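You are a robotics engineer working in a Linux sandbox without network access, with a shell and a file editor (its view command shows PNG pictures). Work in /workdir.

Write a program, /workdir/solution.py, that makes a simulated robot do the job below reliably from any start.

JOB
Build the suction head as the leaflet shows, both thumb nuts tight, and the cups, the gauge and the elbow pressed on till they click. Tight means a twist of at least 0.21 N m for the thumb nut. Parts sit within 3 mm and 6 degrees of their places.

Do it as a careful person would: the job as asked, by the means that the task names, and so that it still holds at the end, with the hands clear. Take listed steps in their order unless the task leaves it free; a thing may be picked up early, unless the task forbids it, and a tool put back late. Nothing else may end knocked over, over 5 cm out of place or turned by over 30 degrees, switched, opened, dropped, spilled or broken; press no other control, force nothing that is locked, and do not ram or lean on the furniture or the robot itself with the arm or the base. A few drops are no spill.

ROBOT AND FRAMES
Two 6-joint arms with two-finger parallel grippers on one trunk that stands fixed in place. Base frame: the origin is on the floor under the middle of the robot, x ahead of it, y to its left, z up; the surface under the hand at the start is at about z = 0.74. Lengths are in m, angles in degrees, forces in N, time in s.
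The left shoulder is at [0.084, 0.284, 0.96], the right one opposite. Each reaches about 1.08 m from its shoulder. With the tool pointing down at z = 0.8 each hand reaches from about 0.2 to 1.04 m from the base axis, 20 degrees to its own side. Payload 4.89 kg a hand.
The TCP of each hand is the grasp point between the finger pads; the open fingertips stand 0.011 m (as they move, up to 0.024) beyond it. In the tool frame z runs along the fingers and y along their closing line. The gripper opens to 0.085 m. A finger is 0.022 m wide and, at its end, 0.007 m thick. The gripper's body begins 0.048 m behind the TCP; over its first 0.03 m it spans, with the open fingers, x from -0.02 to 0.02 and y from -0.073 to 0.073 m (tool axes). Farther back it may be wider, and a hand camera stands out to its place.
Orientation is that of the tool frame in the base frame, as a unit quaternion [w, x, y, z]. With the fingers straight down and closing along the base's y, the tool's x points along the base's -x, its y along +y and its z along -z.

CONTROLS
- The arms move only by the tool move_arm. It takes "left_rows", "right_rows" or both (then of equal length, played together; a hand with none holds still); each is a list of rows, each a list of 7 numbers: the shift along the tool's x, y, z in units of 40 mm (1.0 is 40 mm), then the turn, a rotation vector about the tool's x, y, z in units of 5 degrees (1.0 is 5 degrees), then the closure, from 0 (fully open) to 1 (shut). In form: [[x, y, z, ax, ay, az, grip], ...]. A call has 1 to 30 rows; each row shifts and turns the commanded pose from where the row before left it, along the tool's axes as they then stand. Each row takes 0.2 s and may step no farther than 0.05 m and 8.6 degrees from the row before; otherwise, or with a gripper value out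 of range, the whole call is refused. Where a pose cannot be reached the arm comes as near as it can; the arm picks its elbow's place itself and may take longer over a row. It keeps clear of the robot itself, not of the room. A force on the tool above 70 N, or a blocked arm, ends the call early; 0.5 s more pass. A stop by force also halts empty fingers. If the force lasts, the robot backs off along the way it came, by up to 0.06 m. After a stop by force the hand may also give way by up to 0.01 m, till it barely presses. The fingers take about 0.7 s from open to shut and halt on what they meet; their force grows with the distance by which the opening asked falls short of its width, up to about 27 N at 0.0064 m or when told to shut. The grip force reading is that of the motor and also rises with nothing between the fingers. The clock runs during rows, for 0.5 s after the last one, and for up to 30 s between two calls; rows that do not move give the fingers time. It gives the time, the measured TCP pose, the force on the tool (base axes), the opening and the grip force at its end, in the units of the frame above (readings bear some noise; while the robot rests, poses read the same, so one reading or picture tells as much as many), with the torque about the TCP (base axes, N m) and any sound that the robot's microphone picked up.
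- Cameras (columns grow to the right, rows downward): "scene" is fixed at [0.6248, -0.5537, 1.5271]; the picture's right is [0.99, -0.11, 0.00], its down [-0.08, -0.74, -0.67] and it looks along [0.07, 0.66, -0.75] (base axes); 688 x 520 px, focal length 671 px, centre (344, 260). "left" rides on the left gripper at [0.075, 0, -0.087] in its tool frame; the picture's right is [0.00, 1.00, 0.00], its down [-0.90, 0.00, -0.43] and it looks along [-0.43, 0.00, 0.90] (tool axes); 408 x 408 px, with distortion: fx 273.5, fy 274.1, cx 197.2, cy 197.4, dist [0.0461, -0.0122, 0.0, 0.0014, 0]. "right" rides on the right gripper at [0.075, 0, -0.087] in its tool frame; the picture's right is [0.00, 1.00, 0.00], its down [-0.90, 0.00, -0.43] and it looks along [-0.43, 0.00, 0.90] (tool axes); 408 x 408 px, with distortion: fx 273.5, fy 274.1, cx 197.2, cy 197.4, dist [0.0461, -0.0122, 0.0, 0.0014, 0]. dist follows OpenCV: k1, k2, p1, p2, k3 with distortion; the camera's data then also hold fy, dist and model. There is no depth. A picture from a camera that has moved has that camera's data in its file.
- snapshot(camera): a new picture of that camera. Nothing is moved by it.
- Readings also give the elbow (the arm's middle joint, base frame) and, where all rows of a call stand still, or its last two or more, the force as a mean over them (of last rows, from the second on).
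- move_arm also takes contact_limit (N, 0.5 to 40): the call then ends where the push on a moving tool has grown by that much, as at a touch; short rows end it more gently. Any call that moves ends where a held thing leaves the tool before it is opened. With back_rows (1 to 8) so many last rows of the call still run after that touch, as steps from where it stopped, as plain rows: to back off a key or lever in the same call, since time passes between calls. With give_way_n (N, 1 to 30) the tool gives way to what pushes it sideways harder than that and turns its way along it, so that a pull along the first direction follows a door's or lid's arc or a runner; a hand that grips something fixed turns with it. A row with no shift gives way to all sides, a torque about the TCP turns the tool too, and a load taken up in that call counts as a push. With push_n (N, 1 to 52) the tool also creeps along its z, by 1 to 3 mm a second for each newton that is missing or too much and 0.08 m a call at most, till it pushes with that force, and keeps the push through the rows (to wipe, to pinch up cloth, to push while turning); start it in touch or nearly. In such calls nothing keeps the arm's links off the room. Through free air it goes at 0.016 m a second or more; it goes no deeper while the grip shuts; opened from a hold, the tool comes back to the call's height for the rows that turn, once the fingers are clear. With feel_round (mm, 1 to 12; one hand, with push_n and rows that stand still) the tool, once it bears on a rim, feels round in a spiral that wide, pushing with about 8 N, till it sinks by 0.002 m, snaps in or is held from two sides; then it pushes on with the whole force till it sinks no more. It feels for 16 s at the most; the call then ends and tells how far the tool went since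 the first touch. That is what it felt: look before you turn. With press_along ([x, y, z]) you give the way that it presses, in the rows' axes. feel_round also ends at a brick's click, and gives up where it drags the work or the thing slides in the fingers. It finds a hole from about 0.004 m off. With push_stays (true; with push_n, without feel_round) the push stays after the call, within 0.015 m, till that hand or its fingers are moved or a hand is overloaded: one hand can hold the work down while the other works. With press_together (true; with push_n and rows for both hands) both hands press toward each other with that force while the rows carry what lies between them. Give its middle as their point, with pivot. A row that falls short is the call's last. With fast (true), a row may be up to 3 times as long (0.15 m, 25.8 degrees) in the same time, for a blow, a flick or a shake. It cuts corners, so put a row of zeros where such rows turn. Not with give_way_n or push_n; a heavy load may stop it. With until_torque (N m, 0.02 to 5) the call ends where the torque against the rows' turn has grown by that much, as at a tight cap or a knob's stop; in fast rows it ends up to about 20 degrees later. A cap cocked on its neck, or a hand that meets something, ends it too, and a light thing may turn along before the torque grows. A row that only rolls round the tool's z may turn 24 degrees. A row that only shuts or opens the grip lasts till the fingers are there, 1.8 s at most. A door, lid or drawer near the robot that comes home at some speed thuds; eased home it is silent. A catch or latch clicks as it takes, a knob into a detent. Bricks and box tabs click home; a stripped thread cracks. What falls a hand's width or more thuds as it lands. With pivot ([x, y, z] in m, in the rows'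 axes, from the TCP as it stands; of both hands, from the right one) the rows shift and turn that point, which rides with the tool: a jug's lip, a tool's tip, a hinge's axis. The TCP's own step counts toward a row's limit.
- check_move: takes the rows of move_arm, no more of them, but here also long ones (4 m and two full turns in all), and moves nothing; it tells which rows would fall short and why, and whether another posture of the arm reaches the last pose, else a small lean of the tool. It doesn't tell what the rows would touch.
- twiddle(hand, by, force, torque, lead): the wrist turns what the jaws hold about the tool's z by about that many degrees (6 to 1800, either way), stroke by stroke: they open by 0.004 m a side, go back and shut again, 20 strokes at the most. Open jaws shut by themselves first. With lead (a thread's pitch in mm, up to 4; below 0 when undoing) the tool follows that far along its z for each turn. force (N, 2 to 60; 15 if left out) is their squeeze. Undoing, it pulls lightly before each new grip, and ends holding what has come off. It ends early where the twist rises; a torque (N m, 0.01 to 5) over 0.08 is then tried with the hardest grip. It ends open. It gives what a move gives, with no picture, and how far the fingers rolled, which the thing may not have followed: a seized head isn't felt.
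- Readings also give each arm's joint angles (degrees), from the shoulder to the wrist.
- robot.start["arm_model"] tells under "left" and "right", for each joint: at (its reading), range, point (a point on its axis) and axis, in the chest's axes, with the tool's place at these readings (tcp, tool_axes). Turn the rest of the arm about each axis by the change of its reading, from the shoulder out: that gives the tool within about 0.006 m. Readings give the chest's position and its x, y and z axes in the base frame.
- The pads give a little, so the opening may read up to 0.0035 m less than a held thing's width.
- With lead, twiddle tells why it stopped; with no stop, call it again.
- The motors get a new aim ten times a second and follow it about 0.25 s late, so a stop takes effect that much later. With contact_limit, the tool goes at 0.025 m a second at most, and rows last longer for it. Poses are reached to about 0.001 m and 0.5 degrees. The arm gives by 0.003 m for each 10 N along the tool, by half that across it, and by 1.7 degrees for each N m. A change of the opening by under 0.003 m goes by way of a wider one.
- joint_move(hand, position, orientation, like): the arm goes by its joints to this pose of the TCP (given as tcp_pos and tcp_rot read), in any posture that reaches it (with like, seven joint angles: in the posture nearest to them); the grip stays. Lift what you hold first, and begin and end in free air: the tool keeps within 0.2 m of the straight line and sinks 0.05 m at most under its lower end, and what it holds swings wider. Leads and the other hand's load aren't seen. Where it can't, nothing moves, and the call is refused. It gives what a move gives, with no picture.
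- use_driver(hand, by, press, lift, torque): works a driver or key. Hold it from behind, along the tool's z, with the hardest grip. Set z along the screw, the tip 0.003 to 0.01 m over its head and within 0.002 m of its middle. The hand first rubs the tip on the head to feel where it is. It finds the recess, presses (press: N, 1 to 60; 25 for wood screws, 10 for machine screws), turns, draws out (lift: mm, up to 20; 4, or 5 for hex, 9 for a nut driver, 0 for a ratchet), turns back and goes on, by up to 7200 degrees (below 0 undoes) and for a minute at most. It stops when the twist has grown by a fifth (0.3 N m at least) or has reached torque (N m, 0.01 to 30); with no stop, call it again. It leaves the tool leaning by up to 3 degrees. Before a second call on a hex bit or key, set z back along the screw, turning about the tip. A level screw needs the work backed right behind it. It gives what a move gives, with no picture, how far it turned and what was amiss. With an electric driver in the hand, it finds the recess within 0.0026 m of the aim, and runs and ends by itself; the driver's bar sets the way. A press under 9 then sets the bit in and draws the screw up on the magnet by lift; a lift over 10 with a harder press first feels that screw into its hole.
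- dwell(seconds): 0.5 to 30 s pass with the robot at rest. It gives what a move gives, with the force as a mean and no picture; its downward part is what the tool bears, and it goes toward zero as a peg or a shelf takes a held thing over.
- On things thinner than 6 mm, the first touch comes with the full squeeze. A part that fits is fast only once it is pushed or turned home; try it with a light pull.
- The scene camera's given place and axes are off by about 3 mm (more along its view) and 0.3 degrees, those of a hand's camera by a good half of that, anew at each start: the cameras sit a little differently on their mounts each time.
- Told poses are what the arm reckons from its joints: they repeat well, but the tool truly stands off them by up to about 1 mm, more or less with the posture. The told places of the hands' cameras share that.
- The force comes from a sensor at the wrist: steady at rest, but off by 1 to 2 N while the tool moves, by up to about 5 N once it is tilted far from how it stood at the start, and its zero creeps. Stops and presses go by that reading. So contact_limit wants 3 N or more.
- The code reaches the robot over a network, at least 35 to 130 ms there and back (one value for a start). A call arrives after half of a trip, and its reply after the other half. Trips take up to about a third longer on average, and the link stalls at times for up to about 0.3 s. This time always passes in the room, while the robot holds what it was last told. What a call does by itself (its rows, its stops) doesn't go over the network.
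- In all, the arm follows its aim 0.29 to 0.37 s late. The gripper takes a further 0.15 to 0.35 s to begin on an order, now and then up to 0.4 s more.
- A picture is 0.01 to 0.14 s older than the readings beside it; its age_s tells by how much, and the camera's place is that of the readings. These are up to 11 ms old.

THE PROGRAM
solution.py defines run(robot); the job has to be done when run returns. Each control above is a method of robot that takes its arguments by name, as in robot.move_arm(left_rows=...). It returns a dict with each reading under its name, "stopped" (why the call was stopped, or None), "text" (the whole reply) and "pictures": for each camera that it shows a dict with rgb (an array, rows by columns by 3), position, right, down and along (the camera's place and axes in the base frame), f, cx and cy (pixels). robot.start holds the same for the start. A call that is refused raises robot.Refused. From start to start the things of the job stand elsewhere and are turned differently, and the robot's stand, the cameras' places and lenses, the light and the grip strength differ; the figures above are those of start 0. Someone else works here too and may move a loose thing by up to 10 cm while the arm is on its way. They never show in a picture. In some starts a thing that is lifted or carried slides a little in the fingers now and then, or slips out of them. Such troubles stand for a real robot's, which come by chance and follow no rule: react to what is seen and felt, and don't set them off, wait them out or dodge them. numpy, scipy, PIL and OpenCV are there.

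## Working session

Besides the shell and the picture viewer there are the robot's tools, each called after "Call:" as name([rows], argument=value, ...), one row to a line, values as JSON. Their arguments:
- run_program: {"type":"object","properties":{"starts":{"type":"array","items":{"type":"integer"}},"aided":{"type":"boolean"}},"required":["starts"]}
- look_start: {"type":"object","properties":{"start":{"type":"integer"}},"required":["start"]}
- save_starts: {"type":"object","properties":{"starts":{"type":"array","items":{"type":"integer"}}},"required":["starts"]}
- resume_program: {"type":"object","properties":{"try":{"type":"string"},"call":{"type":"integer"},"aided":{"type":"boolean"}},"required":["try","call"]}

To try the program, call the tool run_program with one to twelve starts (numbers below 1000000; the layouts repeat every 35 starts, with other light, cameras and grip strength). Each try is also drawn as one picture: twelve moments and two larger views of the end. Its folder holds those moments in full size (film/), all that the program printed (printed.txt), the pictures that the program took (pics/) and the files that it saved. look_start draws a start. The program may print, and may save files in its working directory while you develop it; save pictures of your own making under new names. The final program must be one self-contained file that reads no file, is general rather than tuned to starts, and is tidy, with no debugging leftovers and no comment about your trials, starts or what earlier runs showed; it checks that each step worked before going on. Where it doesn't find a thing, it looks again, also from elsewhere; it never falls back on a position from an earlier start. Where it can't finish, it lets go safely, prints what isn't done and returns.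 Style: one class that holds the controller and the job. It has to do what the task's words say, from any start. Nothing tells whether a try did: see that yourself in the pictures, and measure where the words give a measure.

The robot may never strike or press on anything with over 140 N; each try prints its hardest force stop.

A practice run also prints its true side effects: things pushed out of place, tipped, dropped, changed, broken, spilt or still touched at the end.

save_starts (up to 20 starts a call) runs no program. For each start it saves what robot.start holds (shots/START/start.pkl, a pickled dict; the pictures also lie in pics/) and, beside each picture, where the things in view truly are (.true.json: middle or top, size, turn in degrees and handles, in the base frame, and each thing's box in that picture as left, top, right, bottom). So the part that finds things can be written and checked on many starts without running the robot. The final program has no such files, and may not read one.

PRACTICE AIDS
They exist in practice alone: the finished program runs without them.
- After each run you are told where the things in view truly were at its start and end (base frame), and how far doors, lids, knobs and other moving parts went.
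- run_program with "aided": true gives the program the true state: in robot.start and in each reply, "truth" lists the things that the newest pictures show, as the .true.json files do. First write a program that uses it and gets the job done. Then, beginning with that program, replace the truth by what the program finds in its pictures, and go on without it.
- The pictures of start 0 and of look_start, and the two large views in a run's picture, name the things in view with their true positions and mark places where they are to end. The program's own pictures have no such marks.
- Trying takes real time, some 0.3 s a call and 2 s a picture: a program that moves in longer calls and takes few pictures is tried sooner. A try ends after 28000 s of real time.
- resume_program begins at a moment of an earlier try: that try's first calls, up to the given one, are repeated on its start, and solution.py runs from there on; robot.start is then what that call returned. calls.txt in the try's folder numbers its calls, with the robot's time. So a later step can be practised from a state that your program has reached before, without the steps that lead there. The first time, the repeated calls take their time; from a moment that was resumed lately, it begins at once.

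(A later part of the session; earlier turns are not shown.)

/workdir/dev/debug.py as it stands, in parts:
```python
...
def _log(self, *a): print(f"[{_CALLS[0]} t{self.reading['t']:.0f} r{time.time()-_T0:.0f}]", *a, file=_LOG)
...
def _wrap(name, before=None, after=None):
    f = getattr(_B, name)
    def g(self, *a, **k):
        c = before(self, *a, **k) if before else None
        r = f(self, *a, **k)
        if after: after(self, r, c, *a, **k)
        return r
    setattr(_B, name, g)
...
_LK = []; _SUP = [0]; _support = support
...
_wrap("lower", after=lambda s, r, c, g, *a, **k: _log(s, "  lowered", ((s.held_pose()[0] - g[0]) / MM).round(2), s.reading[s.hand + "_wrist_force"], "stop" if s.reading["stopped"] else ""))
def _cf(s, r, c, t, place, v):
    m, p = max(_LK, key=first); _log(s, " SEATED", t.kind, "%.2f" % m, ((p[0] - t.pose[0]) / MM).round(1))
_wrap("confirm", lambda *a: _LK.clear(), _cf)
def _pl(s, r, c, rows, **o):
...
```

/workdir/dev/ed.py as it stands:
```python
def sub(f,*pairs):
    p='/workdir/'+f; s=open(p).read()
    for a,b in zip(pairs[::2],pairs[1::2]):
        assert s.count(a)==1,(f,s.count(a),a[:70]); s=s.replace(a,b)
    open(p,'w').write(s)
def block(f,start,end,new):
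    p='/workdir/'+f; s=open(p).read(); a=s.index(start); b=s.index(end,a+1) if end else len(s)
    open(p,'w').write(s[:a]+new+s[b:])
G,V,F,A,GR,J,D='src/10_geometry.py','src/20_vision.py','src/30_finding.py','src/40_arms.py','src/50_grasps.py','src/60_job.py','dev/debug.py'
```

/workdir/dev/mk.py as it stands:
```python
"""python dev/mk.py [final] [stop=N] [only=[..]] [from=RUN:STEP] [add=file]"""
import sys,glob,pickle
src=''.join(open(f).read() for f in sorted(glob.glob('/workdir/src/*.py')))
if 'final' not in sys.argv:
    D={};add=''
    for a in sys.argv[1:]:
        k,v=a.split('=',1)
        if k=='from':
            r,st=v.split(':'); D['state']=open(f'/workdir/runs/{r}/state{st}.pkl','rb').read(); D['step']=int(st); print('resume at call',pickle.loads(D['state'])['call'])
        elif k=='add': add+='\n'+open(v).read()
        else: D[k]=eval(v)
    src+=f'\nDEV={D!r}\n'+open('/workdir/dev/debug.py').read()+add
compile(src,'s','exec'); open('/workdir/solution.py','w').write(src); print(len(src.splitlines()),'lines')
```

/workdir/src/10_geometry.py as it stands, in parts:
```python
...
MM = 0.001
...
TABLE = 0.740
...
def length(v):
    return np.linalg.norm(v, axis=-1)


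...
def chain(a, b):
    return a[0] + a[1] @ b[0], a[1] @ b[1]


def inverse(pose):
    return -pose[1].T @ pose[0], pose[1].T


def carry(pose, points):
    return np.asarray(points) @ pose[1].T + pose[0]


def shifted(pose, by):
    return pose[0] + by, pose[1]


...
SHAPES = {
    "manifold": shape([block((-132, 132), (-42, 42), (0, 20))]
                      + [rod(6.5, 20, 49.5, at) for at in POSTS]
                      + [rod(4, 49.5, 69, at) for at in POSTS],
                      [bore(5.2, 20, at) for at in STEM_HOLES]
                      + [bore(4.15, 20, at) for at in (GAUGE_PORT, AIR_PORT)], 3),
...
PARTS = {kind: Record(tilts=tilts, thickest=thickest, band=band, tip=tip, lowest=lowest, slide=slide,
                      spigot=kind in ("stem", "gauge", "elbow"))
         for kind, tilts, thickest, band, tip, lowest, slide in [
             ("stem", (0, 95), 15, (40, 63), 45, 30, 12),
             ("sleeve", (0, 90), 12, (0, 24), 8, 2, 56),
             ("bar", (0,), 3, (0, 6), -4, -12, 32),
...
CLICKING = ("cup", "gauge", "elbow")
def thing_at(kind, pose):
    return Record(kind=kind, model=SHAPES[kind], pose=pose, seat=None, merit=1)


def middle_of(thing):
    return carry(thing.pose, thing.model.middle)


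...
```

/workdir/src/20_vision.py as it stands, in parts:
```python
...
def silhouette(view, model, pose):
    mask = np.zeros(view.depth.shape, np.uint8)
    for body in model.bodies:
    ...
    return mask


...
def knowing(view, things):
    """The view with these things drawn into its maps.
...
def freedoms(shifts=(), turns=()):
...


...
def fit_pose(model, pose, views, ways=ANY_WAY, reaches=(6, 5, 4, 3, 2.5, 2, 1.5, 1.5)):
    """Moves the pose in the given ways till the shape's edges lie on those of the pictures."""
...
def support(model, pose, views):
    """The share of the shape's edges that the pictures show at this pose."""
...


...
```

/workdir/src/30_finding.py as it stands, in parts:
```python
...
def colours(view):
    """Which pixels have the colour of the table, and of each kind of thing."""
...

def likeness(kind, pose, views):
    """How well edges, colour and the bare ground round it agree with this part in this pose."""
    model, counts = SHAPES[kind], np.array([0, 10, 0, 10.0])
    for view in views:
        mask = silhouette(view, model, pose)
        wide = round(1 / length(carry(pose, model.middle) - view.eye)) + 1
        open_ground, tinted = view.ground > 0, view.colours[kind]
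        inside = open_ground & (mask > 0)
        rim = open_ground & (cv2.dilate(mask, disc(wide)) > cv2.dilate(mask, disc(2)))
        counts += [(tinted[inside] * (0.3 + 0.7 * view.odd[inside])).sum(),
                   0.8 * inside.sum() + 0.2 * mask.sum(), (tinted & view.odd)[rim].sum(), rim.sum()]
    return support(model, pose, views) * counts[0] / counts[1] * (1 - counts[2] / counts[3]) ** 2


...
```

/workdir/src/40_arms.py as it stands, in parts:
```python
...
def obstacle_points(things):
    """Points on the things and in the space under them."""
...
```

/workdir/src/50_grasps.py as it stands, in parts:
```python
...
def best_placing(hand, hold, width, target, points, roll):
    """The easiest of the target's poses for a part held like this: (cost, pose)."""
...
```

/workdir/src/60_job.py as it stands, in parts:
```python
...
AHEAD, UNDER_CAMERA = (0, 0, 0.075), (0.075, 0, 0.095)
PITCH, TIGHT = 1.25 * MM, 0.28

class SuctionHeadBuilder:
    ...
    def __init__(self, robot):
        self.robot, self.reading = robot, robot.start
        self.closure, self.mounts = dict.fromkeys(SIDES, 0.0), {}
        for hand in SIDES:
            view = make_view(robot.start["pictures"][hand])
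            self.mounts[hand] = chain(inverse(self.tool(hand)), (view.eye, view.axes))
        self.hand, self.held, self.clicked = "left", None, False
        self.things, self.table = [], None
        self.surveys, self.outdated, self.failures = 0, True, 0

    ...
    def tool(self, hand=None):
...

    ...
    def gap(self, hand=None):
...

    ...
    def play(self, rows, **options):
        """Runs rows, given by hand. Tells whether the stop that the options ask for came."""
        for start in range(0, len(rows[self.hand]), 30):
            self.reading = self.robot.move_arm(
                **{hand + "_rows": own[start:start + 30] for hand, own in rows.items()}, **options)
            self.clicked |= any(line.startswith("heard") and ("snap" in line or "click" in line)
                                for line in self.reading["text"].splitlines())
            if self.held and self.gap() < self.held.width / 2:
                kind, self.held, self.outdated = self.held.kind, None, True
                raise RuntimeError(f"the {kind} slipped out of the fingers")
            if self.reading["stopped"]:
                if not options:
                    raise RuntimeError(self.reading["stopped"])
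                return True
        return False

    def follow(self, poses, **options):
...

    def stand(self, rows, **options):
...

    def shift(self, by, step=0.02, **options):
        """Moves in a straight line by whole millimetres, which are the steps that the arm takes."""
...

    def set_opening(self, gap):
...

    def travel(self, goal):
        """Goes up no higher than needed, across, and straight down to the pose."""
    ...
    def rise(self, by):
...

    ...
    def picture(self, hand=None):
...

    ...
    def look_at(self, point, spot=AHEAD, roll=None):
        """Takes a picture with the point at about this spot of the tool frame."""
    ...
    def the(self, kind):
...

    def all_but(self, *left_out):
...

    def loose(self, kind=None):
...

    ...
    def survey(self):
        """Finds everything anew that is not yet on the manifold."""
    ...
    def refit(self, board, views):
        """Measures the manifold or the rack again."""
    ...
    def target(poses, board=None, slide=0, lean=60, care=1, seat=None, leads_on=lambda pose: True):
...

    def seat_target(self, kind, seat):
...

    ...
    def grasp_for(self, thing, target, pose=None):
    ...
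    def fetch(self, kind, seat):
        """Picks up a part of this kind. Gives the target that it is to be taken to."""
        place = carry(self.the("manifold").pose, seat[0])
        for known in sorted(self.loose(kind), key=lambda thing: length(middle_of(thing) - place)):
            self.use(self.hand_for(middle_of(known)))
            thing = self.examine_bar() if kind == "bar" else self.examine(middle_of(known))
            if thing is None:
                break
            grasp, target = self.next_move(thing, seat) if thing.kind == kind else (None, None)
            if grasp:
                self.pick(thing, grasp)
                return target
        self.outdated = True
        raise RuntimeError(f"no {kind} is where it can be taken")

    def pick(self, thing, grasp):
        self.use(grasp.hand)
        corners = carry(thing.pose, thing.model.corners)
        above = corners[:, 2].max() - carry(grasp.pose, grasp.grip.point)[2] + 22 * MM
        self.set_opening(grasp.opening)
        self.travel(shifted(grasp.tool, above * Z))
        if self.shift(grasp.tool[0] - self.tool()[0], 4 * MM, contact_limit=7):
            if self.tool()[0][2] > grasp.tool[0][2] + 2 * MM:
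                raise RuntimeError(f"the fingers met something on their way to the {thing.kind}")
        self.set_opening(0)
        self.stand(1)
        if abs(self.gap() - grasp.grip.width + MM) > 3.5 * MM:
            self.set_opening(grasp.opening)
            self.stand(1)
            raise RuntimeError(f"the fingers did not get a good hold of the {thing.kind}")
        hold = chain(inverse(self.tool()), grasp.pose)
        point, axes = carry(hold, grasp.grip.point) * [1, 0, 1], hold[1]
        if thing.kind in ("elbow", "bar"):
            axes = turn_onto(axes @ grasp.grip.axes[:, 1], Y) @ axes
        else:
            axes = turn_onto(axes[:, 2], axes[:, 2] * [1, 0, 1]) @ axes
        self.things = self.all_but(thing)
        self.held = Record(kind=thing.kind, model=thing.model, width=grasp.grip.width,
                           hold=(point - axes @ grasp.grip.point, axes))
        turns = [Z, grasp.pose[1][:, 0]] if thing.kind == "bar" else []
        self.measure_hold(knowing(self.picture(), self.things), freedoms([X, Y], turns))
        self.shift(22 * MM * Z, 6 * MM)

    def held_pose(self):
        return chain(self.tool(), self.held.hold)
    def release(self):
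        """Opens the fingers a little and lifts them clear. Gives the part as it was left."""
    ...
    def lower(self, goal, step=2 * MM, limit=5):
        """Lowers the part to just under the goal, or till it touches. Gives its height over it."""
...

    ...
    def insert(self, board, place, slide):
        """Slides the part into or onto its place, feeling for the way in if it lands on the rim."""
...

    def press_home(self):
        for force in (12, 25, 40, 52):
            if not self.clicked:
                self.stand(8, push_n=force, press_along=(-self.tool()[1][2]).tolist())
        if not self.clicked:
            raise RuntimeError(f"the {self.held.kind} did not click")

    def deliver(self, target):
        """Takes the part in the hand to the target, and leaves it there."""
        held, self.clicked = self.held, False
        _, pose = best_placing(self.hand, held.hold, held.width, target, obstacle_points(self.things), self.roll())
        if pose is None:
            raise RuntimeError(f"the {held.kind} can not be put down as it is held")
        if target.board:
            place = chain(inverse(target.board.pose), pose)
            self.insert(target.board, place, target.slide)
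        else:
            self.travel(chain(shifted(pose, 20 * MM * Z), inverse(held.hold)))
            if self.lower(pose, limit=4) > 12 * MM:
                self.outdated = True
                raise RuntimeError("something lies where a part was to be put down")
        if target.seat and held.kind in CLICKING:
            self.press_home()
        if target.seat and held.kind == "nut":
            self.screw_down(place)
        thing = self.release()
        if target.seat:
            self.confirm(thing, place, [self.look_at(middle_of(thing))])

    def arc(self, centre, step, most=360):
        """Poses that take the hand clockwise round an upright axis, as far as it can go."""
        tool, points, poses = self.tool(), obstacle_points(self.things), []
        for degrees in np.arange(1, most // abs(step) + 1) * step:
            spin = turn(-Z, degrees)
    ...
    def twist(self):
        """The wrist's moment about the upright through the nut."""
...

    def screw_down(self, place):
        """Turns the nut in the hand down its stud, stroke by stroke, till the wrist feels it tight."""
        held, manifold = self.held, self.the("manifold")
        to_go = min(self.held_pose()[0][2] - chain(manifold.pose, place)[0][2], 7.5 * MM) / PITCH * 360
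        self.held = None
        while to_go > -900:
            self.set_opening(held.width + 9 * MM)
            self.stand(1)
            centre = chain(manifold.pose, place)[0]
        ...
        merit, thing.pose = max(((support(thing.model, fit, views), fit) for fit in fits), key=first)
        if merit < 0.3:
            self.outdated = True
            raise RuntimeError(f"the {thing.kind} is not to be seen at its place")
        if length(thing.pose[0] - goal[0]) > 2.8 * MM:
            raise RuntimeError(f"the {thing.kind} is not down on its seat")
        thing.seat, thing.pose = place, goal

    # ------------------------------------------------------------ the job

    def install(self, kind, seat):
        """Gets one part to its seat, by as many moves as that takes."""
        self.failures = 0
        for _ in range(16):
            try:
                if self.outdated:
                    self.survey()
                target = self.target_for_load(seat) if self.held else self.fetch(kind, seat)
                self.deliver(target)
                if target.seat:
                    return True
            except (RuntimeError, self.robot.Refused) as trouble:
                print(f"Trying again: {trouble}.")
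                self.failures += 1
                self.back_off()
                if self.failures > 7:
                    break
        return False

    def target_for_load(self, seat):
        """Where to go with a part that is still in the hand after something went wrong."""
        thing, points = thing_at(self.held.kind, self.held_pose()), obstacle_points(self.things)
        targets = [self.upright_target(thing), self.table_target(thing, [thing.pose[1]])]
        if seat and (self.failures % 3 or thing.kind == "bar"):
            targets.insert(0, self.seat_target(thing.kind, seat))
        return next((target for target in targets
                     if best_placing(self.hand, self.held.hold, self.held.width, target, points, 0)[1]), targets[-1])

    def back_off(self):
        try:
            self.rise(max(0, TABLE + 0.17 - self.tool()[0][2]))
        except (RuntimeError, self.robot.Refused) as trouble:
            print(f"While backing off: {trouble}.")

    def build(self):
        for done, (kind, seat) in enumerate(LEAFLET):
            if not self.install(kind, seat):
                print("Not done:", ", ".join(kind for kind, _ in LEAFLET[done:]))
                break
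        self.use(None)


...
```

```bash
cd /workdir; awk '/STEP 9/,0' runs/012_start30/log.txt | cut -c1-200 | sed -n 22,90p
```

```text
[265 t418 r325]    play {'fast': False, 'until_torque': 0.1} went [ 0.1 -0.2 -1.4] F [-0.2, -0.7, -3.2] M -0.04  []
[268 t424 r329]   refit v74 manifold [-0.04 -0.28] 0.14 sup 0.63
[273 t435 r342]    play {'fast': False, 'until_torque': 0.1} went [ 1.3 -0.1 -0.5] F [0.1, -1.2, 0.3] M -0.1 stopped in row 5 (right hand): the torque grew by the amount asked; the commanded pose is n
[274 t436 r343]    play {'until_torque': 0.1} went [ 0.   0.  -0.1] F [0.2, -0.6, -0.6] M -0.06  []
[275 t437 r344]    play {'until_torque': 0.3} went [0. 0. 0.] F [1.0, -0.3, 0.2] M 0.14  []
[276 t438 r345]    play {'until_torque': 0.1} went [0. 0. 0.] F [0.7, -0.8, -0.1] M 0.05  []
[277 t439 r346]    play {'until_torque': 0.3} went [0. 0. 0.] F [-0.6, -0.1, 0.0] M 0.18  []
[278 t440 r348]    play {'until_torque': 0.1} went [0. 0. 0.] F [-0.1, 0.0, -0.4] M 0.08  []
[279 t442 r349]    play {'until_torque': 0.3} went [0. 0. 0.] F [1.9, 0.8, -0.6] M 0.19  []
[280 t442 r350]    play {'until_torque': 0.1} went [0. 0. 0.] F [0.2, 1.0, 0.4] M 0.11  []
[281 t444 r351]    play {'until_torque': 0.3} went [0. 0. 0.] F [-0.7, -0.1, -0.1] M 0.18  []
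[282 t445 r353]    play {'until_torque': 0.1} went [0. 0. 0.] F [-1.4, -1.7, 0.3] M 0.08  []
[283 t446 r354]    play {'until_torque': 0.3} went [ 0.  -0.1  0. ] F [1.0, 1.1, 0.0] M 0.24  []
[284 t447 r355]    play {'until_torque': 0.1} went [0. 0. 0.] F [-0.9, -0.6, 0.7] M 0.12  []
[285 t448 r357]    play {'until_torque': 0.3} went [0. 0. 0.] F [-0.2, -2.3, 0.7] M 0.26  []
[286 t449 r358]    play {'until_torque': 0.1} went [0. 0. 0.] F [1.1, 1.4, 0.2] M 0.1  []
[287 t450 r359]    play {'until_torque': 0.3} went [0. 0. 0.] F [1.9, -0.5, 0.3] M 0.29  []
[288 t451 r361]    play {'until_torque': 0.1} went [0. 0. 0.] F [1.1, -1.1, 0.0] M 0.16  []
[289 t452 r362]    play {'until_torque': 0.3} went [0. 0. 0.] F [1.3, -1.2, 0.0] M 0.32  []
[290 t453 r363]    play {'until_torque': 0.1} went [0. 0. 0.] F [1.1, -1.0, -0.6] M 0.19  []
[291 t454 r364]    play {'until_torque': 0.3} went [0. 0. 0.] F [0.1, -1.7, 0.3] M 0.4  []
[292 t455 r366]    play {'until_torque': 0.1} went [0. 0. 0.] F [2.1, 0.9, 0.3] M 0.23  []
[293 t456 r367]    play {'until_torque': 0.3} went [-0.1  0.   0. ] F [1.3, 0.4, 0.0] M 0.38  []
[294 t458 r369]    play {'until_torque': 0.1} went [0. 0. 0.] F [1.6, 2.0, -0.3] M 0.27  []
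[295 t459 r370]    play {'until_torque': 0.3} went [ 0.  -0.1  0. ] F [1.2, -0.2, 0.7] M 0.44  []
[296 t460 r371]    play {'until_torque': 0.1} went [0. 0. 0.] F [-2.3, -1.6, 2.2] M 0.21  []
[297 t461 r373]    play {'until_torque': 0.3} went [ 0.   0.  -0.1] F [-1.4, -0.6, 0.4] M -0.19 stopped in row 2 (right hand): the torque grew by the amount asked; the commanded pose is now the measur
[298 t462 r374]    play {'until_torque': 0.1} went [-0.1  0.   0. ] F [-0.7, -0.1, 0.3] M -0.1  []
[299 t463 r375]    play {'until_torque': 0.3} went [-0.1  0.   0. ] F [1.4, 1.2, -0.9] M -0.06 stopped in row 2 (right hand): the torque grew by the amount asked; the commanded pose is now the measure
[300 t464 r376]    play {'until_torque': 0.1} went [-0.1  0.   0. ] F [-2.4, -0.9, 2.0] M -0.09  []
[301 t465 r378]    play {'until_torque': 0.3} went [-0.1  0.   0. ] F [0.0, 0.8, 0.0] M -0.08 stopped in row 2 (right hand): the torque grew by the amount asked; the commanded pose is now the measured
[302 t466 r379]    play {'until_torque': 0.1} went [ 0.1  0.1 -0.1] F [0.0, -0.2, 0.6] M -0.09  []
[303 t467 r380]    play {'until_torque': 0.3} went [0. 0. 0.] F [2.4, 0.7, -0.3] M -0.15 stopped in row 2 (right hand): the torque grew by the amount asked; the commanded pose is now the measured one 
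[304 t468 r381]    play {'until_torque': 0.1} went [-0.2  0.   0. ] F [-2.0, -1.4, 0.0] M -0.08  []
[305 t469 r383]    play {'until_torque': 0.3} went [-0.1  0.   0. ] F [-2.3, -0.8, 0.7] M -0.13 stopped in row 2 (right hand): the torque grew by the amount asked; the commanded pose is now the measur
[306 t470 r384]    play {'until_torque': 0.1} went [-0.1  0.   0. ] F [0.8, 0.1, 0.4] M -0.08  []
[307 t471 r385]    play {'until_torque': 0.3} went [ 0.  -0.1  0. ] F [-1.2, -1.3, 0.9] M -0.15 stopped in row 2 (right hand): the torque grew by the amount asked; the commanded pose is now the measur
[308 t472 r386]    play {'until_torque': 0.1} went [-0.2 -0.1  0.2] F [-2.0, -2.2, 1.4] M -0.13  []
[309 t473 r388]    play {'until_torque': 0.3} went [0. 0. 0.] F [-2.5, -0.3, 1.6] M -0.17 stopped in row 2 (right hand): the torque grew by the amount asked; the commanded pose is now the measured one
[310 t474 r389]    play {'until_torque': 0.1} went [0. 0. 0.] F [1.5, 0.8, 0.0] M -0.1  []
[311 t476 r390]    play {'until_torque': 0.3} went [-0.1  0.   0. ] F [3.3, 1.9, -0.3] M -0.13 stopped in row 2 (right hand): the torque grew by the amount asked; the commanded pose is now the measure
[312 t477 r391]    play {'until_torque': 0.1} went [0. 0. 0.] F [-2.5, -2.0, 2.7] M -0.09  []
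[313 t478 r392]    play {'until_torque': 0.3} went [-0.1  0.   0. ] F [-0.8, -1.4, 0.7] M -0.23 stopped in row 2 (right hand): the torque grew by the amount asked; the commanded pose is now the measur
[314 t479 r394]    play {'until_torque': 0.1} went [-0.1  0.   0. ] F [-1.1, -2.1, -0.2] M -0.12  []
[315 t480 r395]    play {'until_torque': 0.3} went [0. 0. 0.] F [0.9, -0.2, -0.5] M -0.25 stopped in row 2 (right hand): the torque grew by the amount asked; the commanded pose is now the measured one
[316 t481 r396]    play {'until_torque': 0.1} went [-0.2  0.   0. ] F [1.3, 0.9, 0.1] M -0.11  []
[317 t482 r398]    play {'until_torque': 0.3} went [-0.1  0.1 -0.3] F [1.4, 0.4, -0.1] M -0.16 stopped in row 2 (right hand): the torque grew by the amount asked; the commanded pose is now the measure
[318 t483 r399]    play {'until_torque': 0.1} went [-0.2  0.   0. ] F [-3.3, -1.1, 1.3] M -0.18  []
[319 t484 r400]    play {'until_torque': 0.3} went [ 0.  -0.1  0. ] F [-2.1, -1.4, 1.0] M -0.15 stopped in row 2 (right hand): the torque grew by the amount asked; the commanded pose is now the measur
[320 t485 r401]    play {'until_torque': 0.1} went [-0.1  0.1  0. ] F [-3.4, -1.2, 2.0] M -0.1  []
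[321 t486 r403]    play {'until_torque': 0.3} went [-0.1 -0.1  0. ] F [1.9, 0.7, -0.4] M -0.27 stopped in row 2 (right hand): the torque grew by the amount asked; the commanded pose is now the measure
[322 t487 r404]    play {'until_torque': 0.1} went [-0.1  0.   0. ] F [-1.3, -0.7, 0.7] M -0.17  []
[323 t488 r405]    play {'until_torque': 0.3} went [0.1 0.1 0.2] F [0.1, -0.2, -0.2] M -0.24 stopped in row 2 (right hand): the torque grew by the amount asked; the commanded pose is now the measured 
[324 t489 r407]    play {'until_torque': 0.1} went [-0.1  0.   0. ] F [-1.8, -0.7, 0.5] M -0.13  []
[325 t490 r408]    play {'until_torque': 0.3} went [0. 0. 0.] F [-0.8, -0.5, -0.2] M -0.26 stopped in row 2 (right hand): the torque grew by the amount asked; the commanded pose is now the measured on
[326 t492 r409]    play {'until_torque': 0.1} went [-0.2  0.   0. ] F [0.0, -0.9, -0.6] M -0.13  []
[327 t493 r410]    play {'until_torque': 0.3} went [0. 0. 0.] F [-0.1, -0.3, -0.3] M -0.17 stopped in row 2 (right hand): the torque grew by the amount asked; the commanded pose is now the measured on
[328 t494 r412]    play {'until_torque': 0.1} went [-0.2  0.   0. ] F [1.8, 0.6, 0.1] M -0.05  []
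[329 t495 r413]    play {'until_torque': 0.3} went [0. 0. 0.] F [-1.2, -0.3, -0.5] M -0.2 stopped in row 2 (right hand): the torque grew by the amount asked; the commanded pose is now the measured one
[330 t496 r414]    play {'until_torque': 0.1} went [-0.3 -0.1 -0.1] F [0.7, -0.6, 0.0] M -0.1  []
[331 t497 r416]    play {'until_torque': 0.3} went [-0.1  0.   0. ] F [-1.9, -2.2, 1.5] M -0.29 stopped in row 2 (right hand): the torque grew by the amount asked; the commanded pose is now the measur
[332 t498 r417]    play {'until_torque': 0.1} went [-0.2  0.   0. ] F [-3.4, -2.7, 1.2] M -0.18  []
[333 t499 r418]    play {'until_torque': 0.3} went [ 0.  -0.1  0. ] F [0.1, -0.7, 0.0] M -0.18 stopped in row 2 (right hand): the torque grew by the amount asked; the commanded pose is now the measure
[336 t504 r421]   refit v75 manifold [-1.34 -0.11] 0.47 sup 0.60
[340 t507 r424]    play {'fast': False, 'until_torque': 0.1} went [-0.1  0.  -0.1] F [-0.7, -1.6, 0.3] M -0.31 stopped in row 2 (right hand): the torque grew by the amount asked; the commanded pose is
[341 t508 r425]    play {'until_torque': 0.1} went [0. 0. 0.] F [-0.1, -0.5, 0.4] M -0.13  []
[342 t510 r427]    play {'until_torque': 0.3} went [ 0.  -0.1  0. ] F [0.8, 1.2, -0.4] M -0.1 stopped in row 2 (right hand): the torque grew by the amount asked; the commanded pose is now the measured
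[343 t511 r428]    play {'until_torque': 0.1} went [0. 0. 0.] F [0.6, -0.6, 0.2] M -0.01  []
[344 t512 r429]    play {'until_torque': 0.3} went [0. 0. 0.] F [-0.4, -0.2, 0.4] M -0.1 stopped in row 2 (right hand): the torque grew by the amount asked; the commanded pose is now the measured one 
```

View /workdir/start0/pics/000_scene.png

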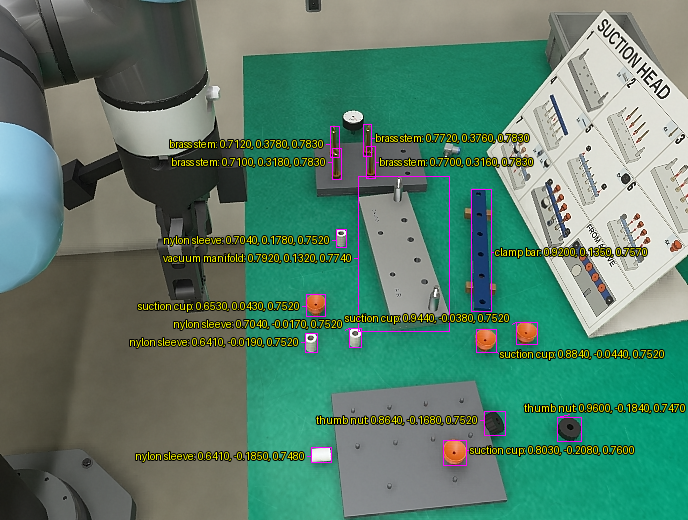

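```bash
cd /workdir && grep -h -o "heard[^]]*" runs/012_*/log.txt | sort | uniq -c; cat > /tmp/p.py <<'EOF'
exec(open('/workdir/dev/ed.py').read())
sub(J, '''        self.hand, self.held, self.clicked = "left", None, False
''', '''        self.hand, self.held, self.begun, self.fastened = "left", None, False, False
''', '''            self.clicked |= any(line.startswith("heard") and ("snap" in line or "click" in line)
                                for line in self.reading["text"].splitlines())
''', '''            if self.begun and self.held and self.held.kind in CLICKING:
                self.fastened |= any(line.startswith("heard") and ("snap" in line or "click" in line)
                                     for line in self.reading["text"].splitlines())
''', '''                self.pick(thing, grasp)
                return target
''', '''                self.pick(thing, grasp)
                if not self.lift():
                    self.release()
                    raise RuntimeError(f"the {kind} is held down")
                return target
''', '''        self.shift(22 * MM * Z, 6 * MM)

    def held_pose''', '''
    def lift(self, step=5 * MM):
        """Lifts the part with a light pull. Tells whether it came; if not, it is set back."""
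        start = self.tool()[0]
        if self.shift(22 * MM * Z, step, contact_limit=4.5):
            self.shift(start - self.tool()[0], 2 * MM, contact_limit=10)
            return False
        return True

    def held_pose''', 'PITCH, TIGHT = 1.25 * MM, 0.28', 'PITCH, TIGHT = 1.25 * MM, 0.3')
block(J, '    def press_home', '    def arc', '''    def press_home(self):
        for force in (12, 25, 40, 52):
            if not self.fastened:
                self.stand(8, push_n=force, press_along=(-self.tool()[1][2]).tolist())
        if not self.fastened and self.lift(MM):
            raise RuntimeError(f"the {self.held.kind} did not click")
        self.fastened = True

    def fasten(self, seat):
        if self.held.kind in CLICKING:
            self.press_home()
        elif self.held.kind == "nut":
            self.screw_down(seat)

    def deliver(self, target):
        """Takes the part in the hand to the target, and leaves it there."""
        held = self.held
        _, pose = best_placing(self.hand, held.hold, held.width, target, obstacle_points(self.things), self.roll())
        if pose is None:
            raise RuntimeError(f"the {held.kind} can not be put down as it is held")
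        if target.board:
            self.begun, self.fastened = bool(target.seat), False
            self.insert(target.board, chain(inverse(target.board.pose), pose), target.slide)
        else:
            self.travel(chain(shifted(pose, 20 * MM * Z), inverse(held.hold)))
            if self.lower(pose, limit=4) > 12 * MM:
                self.outdated = True
                raise RuntimeError("something lies where a part was to be put down")
        if target.seat:
            self.fasten(target.seat)
        self.release()

''')
block(J, '    def screw_down', '    # ------------------------------------------------------------ the job', '''    def screw_down(self, seat):
        """Turns the nut in the hand down its stud, stroke by stroke, till the wrist feels it tight."""
        held, manifold, self.held, snug = self.held, self.the("manifold"), None, False
        to_go = min(chain(self.tool(), held.hold)[0][2] - chain(manifold.pose, seat)[0][2], 7.5 * MM) / PITCH * 360
        while not self.fastened:
            if to_go < -900:
                raise RuntimeError("the nut did not come tight")
            self.set_opening(held.width + 9 * MM)
            self.stand(1)
            back = self.arc(chain(manifold.pose, seat)[0], -20, 60 if snug else 360) or [self.tool()]
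            self.follow(back + back[-1:], fast=True)
            self.refit(manifold, [self.picture()])
            centre = chain(manifold.pose, seat)[0]
            nut = centre + max(0, to_go - 120) / 360 * PITCH * Z
            self.shift(nut - chain(self.tool(), held.hold)[0])
            idle = self.twist()
            self.set_opening(0)
            self.stand(1)
            if abs(self.gap() - held.width) > 4 * MM:
                raise RuntimeError("the nut is not between the fingers")
            step = 2 if snug else 20 if to_go > 250 else 6
            stroke = self.arc(centre, step, {2: 60, 20: to_go - 200, 6: 360}[step])
            if not stroke:
                raise RuntimeError("the hand has no room to turn the nut")
            if snug:
                self.fastened, snug = self.tighten(centre, idle, len(stroke)), False
            else:
                snug = self.follow(stroke, fast=step > 8, until_torque=0.1)
            to_go -= step * (1 if snug else len(stroke))
        self.held = held

    def tighten(self, centre, idle, steps):
        """Turns on by small steps. Tells whether the twist read as tight after two in a row."""
        twists = [0]
        for _ in range(steps):
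            self.follow(self.arc(centre, 1, 2) or [self.tool()])
            twists.append(self.twist() - idle)
            if min(twists[-2:]) > TIGHT or twists[-1] > 1.4 * TIGHT:
                return True
        return False

    def inspect(self, kind, seat):
        """Looks at a seat. Gives the part that is on it, all the way down or not, or None."""
        manifold, views = self.the("manifold"), []
        thing = thing_at(kind, chain(manifold.pose, seat))
        presumed = [other for other in self.loose() if length((other.pose[0] - thing.pose[0])[:2]) < 10 * MM]
        others = self.all_but(*presumed)
        self.things.append(thing)
        for spin in (0, 70, 70):
            roll = self.roll() - np.copysign(spin, self.roll())
            views.append(self.look_at(middle_of(thing), roll=roll))
            self.refit(manifold, views)
            goal, clear = chain(manifold.pose, seat), [knowing(view, others) for view in views]
            fits = [fit_pose(thing.model, shifted(goal, z * MM * Z), clear, freedoms([Z, views[0].tool[1][:, 1]]))
                    for z in range(0, PARTS[kind].slide + 3, 4)]
            thing.merit, pose = max(((support(thing.model, fit, clear) * tinted_share(kind, fit, clear), fit)
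                                     for fit in fits), key=first)
            if thing.merit > 0.4 - 0.04 * len(views):
                thing.pose, self.things = pose, others + [thing]
                return thing
        self.things, self.outdated = others, self.outdated or bool(presumed)
        return None

''')
block(J, '    def install', '    def target_for_load', '''    def advance(self, kind, seat):
        """Makes the next move toward having a part on this seat. Tells whether it is there."""
        if self.outdated:
            self.survey()
        if self.held:
            self.deliver(self.target_for_load(seat))
            return False
        thing = self.begun and self.inspect(kind, seat)
        if self.begun and not thing:
            self.begun = False
            raise RuntimeError(f"the {kind} is not on its seat")
        if not thing:
            self.deliver(self.fetch(kind, seat))
            return False
        goal = chain(self.the("manifold").pose, seat)
        if length(thing.pose[0] - goal[0]) < 2.8 * MM and (self.fastened or kind in ("stem", "sleeve", "bar")):
            thing.seat, thing.pose = seat, goal
            return True
        self.failures += 1
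        grasp = self.grasp_for(thing, self.seat_target(kind, seat))
        if grasp is None:
            raise RuntimeError(f"the {kind} is not down on its seat and can not be taken")
        self.pick(thing, grasp)
        if not self.lift(MM):
            self.fastened = False
            self.fasten(seat)
            self.release()
        return False

    def install(self, kind, seat):
        """Gets one part to its seat, by as many moves as that takes."""
        self.failures, self.begun, self.fastened = 0, False, False
        for _ in range(24):
            try:
                if self.advance(kind, seat):
                    return True
            except (RuntimeError, self.robot.Refused) as trouble:
                print(f"Trying again: {trouble}.")
                self.failures += 1
                self.back_off()
            if self.failures > 10:
                break
        return False

''')
block(J, '    def back_off', '    def build', '''    def back_off(self):
        """Gets the hand up into free air without pulling anything along."""
        try:
            if not self.held:
                self.set_opening(self.gap() + 8 * MM)
                self.stand(1)
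            elif self.tool()[0][2] < TABLE + 0.14 and not self.lift(2 * MM):
                self.release()
            self.rise(max(0, TABLE + 0.17 - self.tool()[0][2]))
        except (RuntimeError, self.robot.Refused) as trouble:
            print(f"While backing off: {trouble}.")

''')
sub(F, '''def likeness(''', '''def tinted_share(kind, pose, views):
    """The share of a part's outline, as far as it is in sight, that has the part's colour."""
    model, tinted = SHAPES[kind], []
    for view in views:
        nearer = length(carry(pose, model.middle) - view.eye) < view.depth + 10 * MM
        tinted += list(view.colours[kind][nearer & (silhouette(view, model, pose) > 0)])
    return min(1, 1.5 * sum(tinted) / (len(tinted) + 10))


def likeness(''')
sub(D, '''def _cf(s, r, c, t, place, v):
    m, p = max(_LK, key=first); _log(s, " SEATED", t.kind, "%.2f" % m, ((p[0] - t.pose[0]) / MM).round(1))
_wrap("confirm", lambda *a: _LK.clear(), _cf)''', '''_wrap("inspect", lambda *a: _N[0], lambda s, r, c, kind, seat: _log(s, " INSPECT v%d+%d" % (c, _N[0] - c), kind, r and "%.2f" % r.merit, r and ((r.pose[0] - chain(s.the("manifold").pose, seat)[0]) / MM).round(1), s.fastened))
_wrap("lift", after=lambda s, r, c, *a: r or _log(s, "  lift held down"))''')
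EOF
python /tmp/p.py && python dev/mk.py from=012_start30:9
```

```text
      2 heard: thud'
resume at call 201
1626 lines
```

```bash
cd /workdir && grep -n -E "^ *(199|200|201|202|203)\b" runs/012_start30/calls.txt | cut -c1-160; head -3 runs/012_start30/calls.txt | cut -c1-200
```

```text
199:199 305.9 s move_arm
200:200 307.7 s move_arm
201:201 307.7 s snapshot
202:202 310.5 s move_arm
203:203 310.6 s snapshot
1 1.4 s move_arm
2 3.4 s move_arm
3 3.5 s snapshot
```

Call:
resume_program(try="012_start30", call=201, aided=true)

```text
start 30: the program ran to its end; ended at 1152 s after 494 calls; force stops 0; side effects: none; picture: runs/013_start30/film.png
truly, at the start (base frame, m): vacuum manifold middle [0.726, 0.014, 0.774], turned -80.0 degrees; brass stem middle [0.626, 0.268, 0.783], turned -84.0 degrees; nylon sleeve middle [0.727, -0.434, 0.752], turned -20.0 degrees; brass stem middle [0.632, 0.208, 0.783], turned -84.0 degrees; nylon sleeve middle [0.632, -0.439, 0.752], turned -155.0 degrees; brass stem middle [0.685, 0.274, 0.783], turned -84.0 degrees; nylon sleeve middle [0.892, -0.075, 0.752], turned -150.0 degrees; brass stem middle [0.692, 0.214, 0.783], turned -84.0 degrees; nylon sleeve middle [0.875, -0.216, 0.752], turned -139.0 degrees; clamp bar middle [0.835, 0.0, 0.757], turned -90.0 degrees; suction cup middle [0.577, -0.036, 0.752], turned -10.0 degrees; suction cup middle [0.548, -0.123, 0.752], turned 5.0 degrees; suction cup middle [0.604, -0.138, 0.752], turned -140.0 degrees; suction cup middle [0.703, -0.165, 0.752], turned 53.0 degrees; thumb nut middle [0.784, -0.431, 0.747], turned -54.0 degrees; thumb nut middle [0.854, -0.342, 0.747], turned 11.0 degrees
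truly, at the end (base frame, m): vacuum manifold middle [0.727, 0.015, 0.774], turned -80.0 degrees; brass stem middle [0.76, -0.046, 0.784], turned -78.0 degrees; clamp bar middle [0.749, 0.019, 0.793], turned -80.0 degrees; suction cup middle [0.737, 0.083, 0.824], turned 0.0 degrees; suction cup middle [0.562, -0.206, 0.752], turned 14.0 degrees; suction cup middle [0.752, -0.003, 0.824], turned -160.0 degrees; suction cup middle [0.744, 0.041, 0.824], turned 108.0 degrees; thumb nut middle [0.769, -0.095, 0.803], turned -51.0 degrees; thumb nut middle [0.728, 0.133, 0.803], turned 29.0 degrees; vacuum gauge middle [0.569, 0.038, 0.76], turned 22.0 degrees; air elbow middle [0.752, 0.395, 0.747], turned 10.0 degrees
Trying again: no cup is where it can be taken.
Trying again: no cup is where it can be taken.
Trying again: no cup is where it can be taken.
Trying again: no cup is where it can be taken.
Trying again: no cup is where it can be taken.
Trying again: no cup is where it can be taken.
Trying again: no cup is where it can be taken.
Trying again: no cup is where it can be taken.
Trying again: no cup is where it can be taken.
Trying again: no cup is where it can be taken.
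Trying again: no cup is where it can be taken.
Not done: cup, gauge, elbow
```

```bash
cd /workdir && grep -v "until_torque" runs/013_start30/log.txt | cut -c1-210 | head -110
```

```text
[204 t309 r142] == STEP 9 nut
[208 t313 r145]  examine v2 right nut(0.53 [ 0.855  -0.3412  0.7475] tilt0) [ 0.3 -0.   0. ] new: []
[208 t313 r145]  move right cost 0.01 lean 0->0 open 0.041 to seat
[212 t320 r149]   hold v2 d [0.43 0.27 0.  ] [ 0. -0. -0.] sup 0.60 gap 28.0
[215 t325 r153]   hold v3 d [-0.   -0.03  0.1 ] [ 0.  0. -0.] sup 0.60 gap 28.0
[215 t325 r153]   refit v3 manifold [-0.07  0.11] 0.03 sup 0.91
[217 t327 r154]   lined [ 0.04 -1.17 16.9 ] [-0.   -0.14 -0.11]
[218 t329 r156]   lowered [ 0.16 -0.79  7.5 ] [0.5, 0.7, 0.4] stop
[221 t332 r158]   refit v4 manifold [ 0.19 -0.08] 0.04 sup 0.62
[227 t344 r168]   refit v5 manifold [ 0.03 -0.28] -0.01 sup 0.61
[233 t357 r180]   refit v6 manifold [0.04 0.07] -0.04 sup 0.61
[239 t369 r189]   refit v7 manifold [-0.12  0.24] -0.04 sup 0.63
[245 t383 r201]   refit v8 manifold [ 0.19 -0.1 ] 0.02 sup 0.63
[251 t396 r214]   refit v9 manifold [-0.06  0.11] 0.0 sup 0.64
[257 t408 r226]   refit v10 manifold [0.02 0.06] 0.14 sup 0.64
[264 t422 r244]   refit v11 manifold [-0.77  0.24] -0.23 sup 0.50
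[283 t443 r266]   refit v12 manifold [0.16 0.28] 0.05 sup 0.71
[283 t443 r266]  INSPECT v12+1 nut 0.62 [-0.1 -0.2  0.1] True
[283 t443 r266] == STEP 10 nut
[287 t448 r270]  examine v15 right nut(0.52 [ 0.7849 -0.4313  0.7475] tilt0) [-0.1  0.2  0. ] new: []
[287 t448 r270]  move right cost 0.01 lean 0->0 open 0.041 to seat
[291 t454 r274]   hold v15 d [ 0.14  0.21 -0.  ] [ 0. -0. -0.] sup 0.59 gap 28.0
[294 t459 r277]   hold v16 d [ 0.    0.01 -0.03] [ 0. -0.  0.] sup 0.62 gap 28.0
[294 t459 r277]   refit v16 manifold [ 0.38 -0.43] 0.01 sup 0.82
[296 t461 r278]   lined [-0.37 -0.37 16.83] [ 0.13 -0.55 -0.11]
[297 t463 r281]   lowered [ 0.31 -0.16  6.73] [1.6, 0.9, -0.1] stop
[300 t467 r284]   refit v17 manifold [-0.17 -0.08] 0.24 sup 0.62
[306 t479 r296]   refit v18 manifold [-0.26 -0.08] 0.11 sup 0.59
[312 t492 r308]   refit v19 manifold [0.57 0.04] 0.08 sup 0.62
[318 t503 r320]   refit v20 manifold [0.47 0.16] 0.22 sup 0.61
[324 t516 r332]   refit v21 manifold [ 0.09 -0.04] -0.14 sup 0.62
[330 t527 r343]   refit v22 manifold [-0.08  0.07] -0.02 sup 0.63
[336 t537 r353]   refit v23 manifold [ 0.06 -0.09] 0.08 sup 0.62
[343 t559 r377]   refit v24 manifold [0.07 0.05] 0.15 sup 0.63
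[349 t569 r390]   refit v25 manifold [0.46 0.07] -0.3 sup 0.66
[365 t586 r411]   refit v26 manifold [-0.07 -0.25] 0.01 sup 0.72
[365 t586 r411]  INSPECT v26+1 nut 0.61 [-0.2  0.  -0.3] True
[365 t586 r411] == STEP 11 cup
[369 t590 r414]  examine v29 right cup(0.66 [ 0.5768 -0.0357  0.752 ] tilt0) [0.3 0.8 0. ] new: []
[369 t590 r414]  move left cost 0.02 lean 0->0 open 0.042 to seat
[375 t604 r421]   hold v29 d [-0.58 -0.33  0.  ] [ 0. -0.  0.] sup 0.68 gap 27.2
[378 t608 r423]   hold v30 d [ 0.   -0.06 -0.09] [-0.  0.  0.] sup 0.72 gap 27.2
[378 t608 r424]   refit v30 manifold [-1.1  -0.23] 0.13 sup 0.82
[380 t610 r425]   lined [ 0.28 -0.35 13.39] [ 0.12  0.01 -0.05]
[381 t612 r426]   lowered [0.19 0.02 0.99] [-0.2, 0.4, 1.3] 
[382 t614 r429]    play {'push_n': 12} went [ 1.  -0.2 -1.2] F [-2.0, 1.1, 12.2] M -0.02  ['heard: snap']
[386 t619 r432]   refit v31 manifold [-0.18 -0.3 ] -0.02 sup 0.79
[386 t619 r432]  INSPECT v31+1 cup 0.79 [-0.1 -0.2  0.6] True
[386 t619 r432] == STEP 12 cup
[390 t623 r435]  examine v34 left cup(0.77 [ 0.7026 -0.165   0.752 ] tilt0) [-0.7 -1.   0. ] new: []
[390 t623 r435]  move right cost 0.05 lean 0->0 open 0.042 to seat
[397 t637 r442]   hold v34 d [-0.28  0.49  0.  ] [-0.  0.  0.] sup 0.66 gap 27.6
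[400 t641 r445]   hold v35 d [ 0.   -0.07  0.2 ] [ 0.  0. -0.] sup 0.61 gap 27.6
[400 t641 r445]   refit v35 manifold [0.86 1.34] -0.11 sup 0.89
[402 t643 r446]   lined [-0.05  0.38 13.5 ] [ 0.1   0.09 -0.1 ]
[403 t646 r448]    play {'contact_limit': 5} went [  0.2  -0.7 -13.6] F [0.2, -0.9, 0.8] M -0.01  ['heard: snap']
[403 t646 r448]   lowered [ 0.23 -0.43 -0.11] [0.2, -0.9, 0.8] 
[407 t649 r451]   refit v36 manifold [-0.02 -0.  ] 0.05 sup 0.78
[407 t649 r451]  INSPECT v36+1 cup 0.66 [-0.3  0.1 -1. ] True
[407 t649 r451] == STEP 13 cup
[411 t653 r453]  examine v39 right cup(0.70 [ 0.6041 -0.1373  0.752 ] tilt0) [0.1 0.7 0. ] new: []
[411 t653 r454]  move left cost 0.03 lean 0->0 open 0.042 to seat
[416 t666 r460]   hold v39 d [-0.49 -0.31  0.  ] [0. 0. 0.] sup 0.63 gap 27.2
[419 t670 r463]   hold v40 d [-0.   -0.19 -0.23] [-0.  0.  0.] sup 0.70 gap 27.2
[419 t670 r463]   refit v40 manifold [-0.67 -1.1 ] -0.02 sup 0.91
[421 t672 r464]   lined [ 1.21  0.26 14.34] [ 0.14  0.31 -0.36]
[422 t674 r466]    play {'contact_limit': 5} went [ -0.5   0.2 -14.4] F [3.3, 0.8, 1.9] M -0.01  ['heard: snap']
[422 t674 r466]   lowered [ 0.89  0.53 -0.07] [3.3, 0.8, 1.9] 
[426 t679 r470]   refit v41 manifold [-0.08 -0.2 ] 0.06 sup 0.79
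[426 t679 r470]  INSPECT v41+1 cup 0.81 [-0.  -0.   0.6] True
[426 t679 r470] == STEP 14 cup
[430 t682 r472]  examine v44 left None None new: []
[430 t682 r472] TROUBLE v44 RuntimeError: no cup is where it can be taken ['install', 'advance', 'fetch']
[451 t700 r505] SURVEY v56 gauge:0.49 cup:0.48/180 elbow:0.46/90 manifold(1.00 [0.7267 0.015  0.7745] tilt0)
[456 t727 r514]  examine v58 left cup(0.58 [ 0.5621 -0.2065  0.752 ] tilt180) [-0.2 -1.3  0. ] new: []
[456 t727 r515]  move None to seat
[456 t727 r515] TROUBLE v58 RuntimeError: no cup is where it can be taken ['install', 'advance', 'fetch']
[477 t746 r549] SURVEY v70 elbow:0.48/90 gauge:0.46/7 cup:0.40/180 manifold(1.00 [0.727  0.0147 0.7745] tilt0)
[482 t775 r560]  examine v72 left cup(0.60 [ 0.562  -0.2068  0.752 ] tilt180) [-0.5 -2.2  0. ] new: []
[482 t775 r560]  move None to seat
[482 t775 r560] TROUBLE v72 RuntimeError: no cup is where it can be taken ['install', 'advance', 'fetch']
[503 t795 r586] SURVEY v84 gauge:0.53 elbow:0.47/90 cup:0.44/180 manifold(1.00 [0.7269 0.0143 0.7745] tilt0)
[508 t814 r594]  examine v86 left cup(0.59 [ 0.5618 -0.2066  0.752 ] tilt180) [-0.4 -0.6  0. ] new: []
[508 t814 r595]  move None to seat
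[508 t814 r595] TROUBLE v86 RuntimeError: no cup is where it can be taken ['install', 'advance', 'fetch']
[529 t836 r625] SURVEY v98 cup:0.50/180 gauge:0.49 elbow:0.45/90 sleeve:0.35/88 manifold(1.00 [0.727  0.0145 0.7745] tilt0)
[534 t860 r634]  examine v100 left cup(0.61 [ 0.5619 -0.2064  0.752 ] tilt180) [-0.5 -0.8  0. ] new: []
[534 t860 r635]  move None to seat
[534 t860 r635] TROUBLE v100 RuntimeError: no cup is where it can be taken ['install', 'advance', 'fetch']
[555 t879 r677] SURVEY v112 elbow:0.50/90 gauge:0.49 cup:0.44/180 nut:0.40/27 manifold(1.00 [0.7269 0.0149 0.7745] tilt0)
[560 t916 r690]  examine v114 left cup(0.58 [ 0.5619 -0.2068  0.752 ] tilt180) [-0.7 -1.4  0. ] new: []
[560 t916 r691]  move None to seat
[560 t916 r691] TROUBLE v114 RuntimeError: no cup is where it can be taken ['install', 'advance', 'fetch']
[581 t935 r718] SURVEY v126 gauge:0.54 cup:0.53/180 elbow:0.46/90 manifold(1.00 [0.727  0.0143 0.7745] tilt0)
[586 t956 r726]  examine v128 left cup(0.57 [ 0.5619 -0.2067  0.752 ] tilt180) [-0.6 -0.5  0. ] new: []
[586 t956 r727]  move None to seat
[586 t956 r727] TROUBLE v128 RuntimeError: no cup is where it can be taken ['install', 'advance', 'fetch']
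[607 t974 r758] SURVEY v140 gauge:0.50 cup:0.48/180 elbow:0.45/90 gauge:0.34/92 manifold(1.00 [0.7267 0.015  0.7745] tilt0)
[613 t1001 r768]  examine v142 left cup(0.59 [ 0.5621 -0.2068  0.752 ] tilt180) [ 0.1 -1.2  0. ] new: []
[613 t1001 r769]  move None to seat
[613 t1001 r769] TROUBLE v142 RuntimeError: no cup is where it can be taken ['install', 'advance', 'fetch']
[634 t1020 r810] SURVEY v154 gauge:0.48/7 elbow:0.48/90 cup:0.41/180 nut:0.38/24 manifold(1.00 [0.7269 0.0154 0.7745] tilt0)
[640 t1057 r823]  examine v156 left cup(0.60 [ 0.5619 -0.2067  0.752 ] tilt180) [-0.4 -2.   0. ] new: []
[640 t1057 r824]  move None to seat
[640 t1057 r824] TROUBLE v156 RuntimeError: no cup is where it can be taken ['install', 'advance', 'fetch']
[661 t1077 r854] SURVEY v168 gauge:0.52 cup:0.51/180 elbow:0.46/90 manifold(1.00 [0.7267 0.0143 0.7745] tilt0)
[666 t1099 r863]  examine v170 left cup(0.54 [ 0.5619 -0.2065  0.752 ] tilt180) [-0.5 -0.5  0. ] new: []
[666 t1099 r864]  move None to seat
[666 t1099 r864] TROUBLE v170 RuntimeError: no cup is where it can be taken ['install', 'advance', 'fetch']
[687 t1117 r899] SURVEY v182 gauge:0.50 cup:0.50/180 sleeve:0.46/90 elbow:0.46/90 manifold(1.00 [0.7269 0.0152 0.7745] tilt0)
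```

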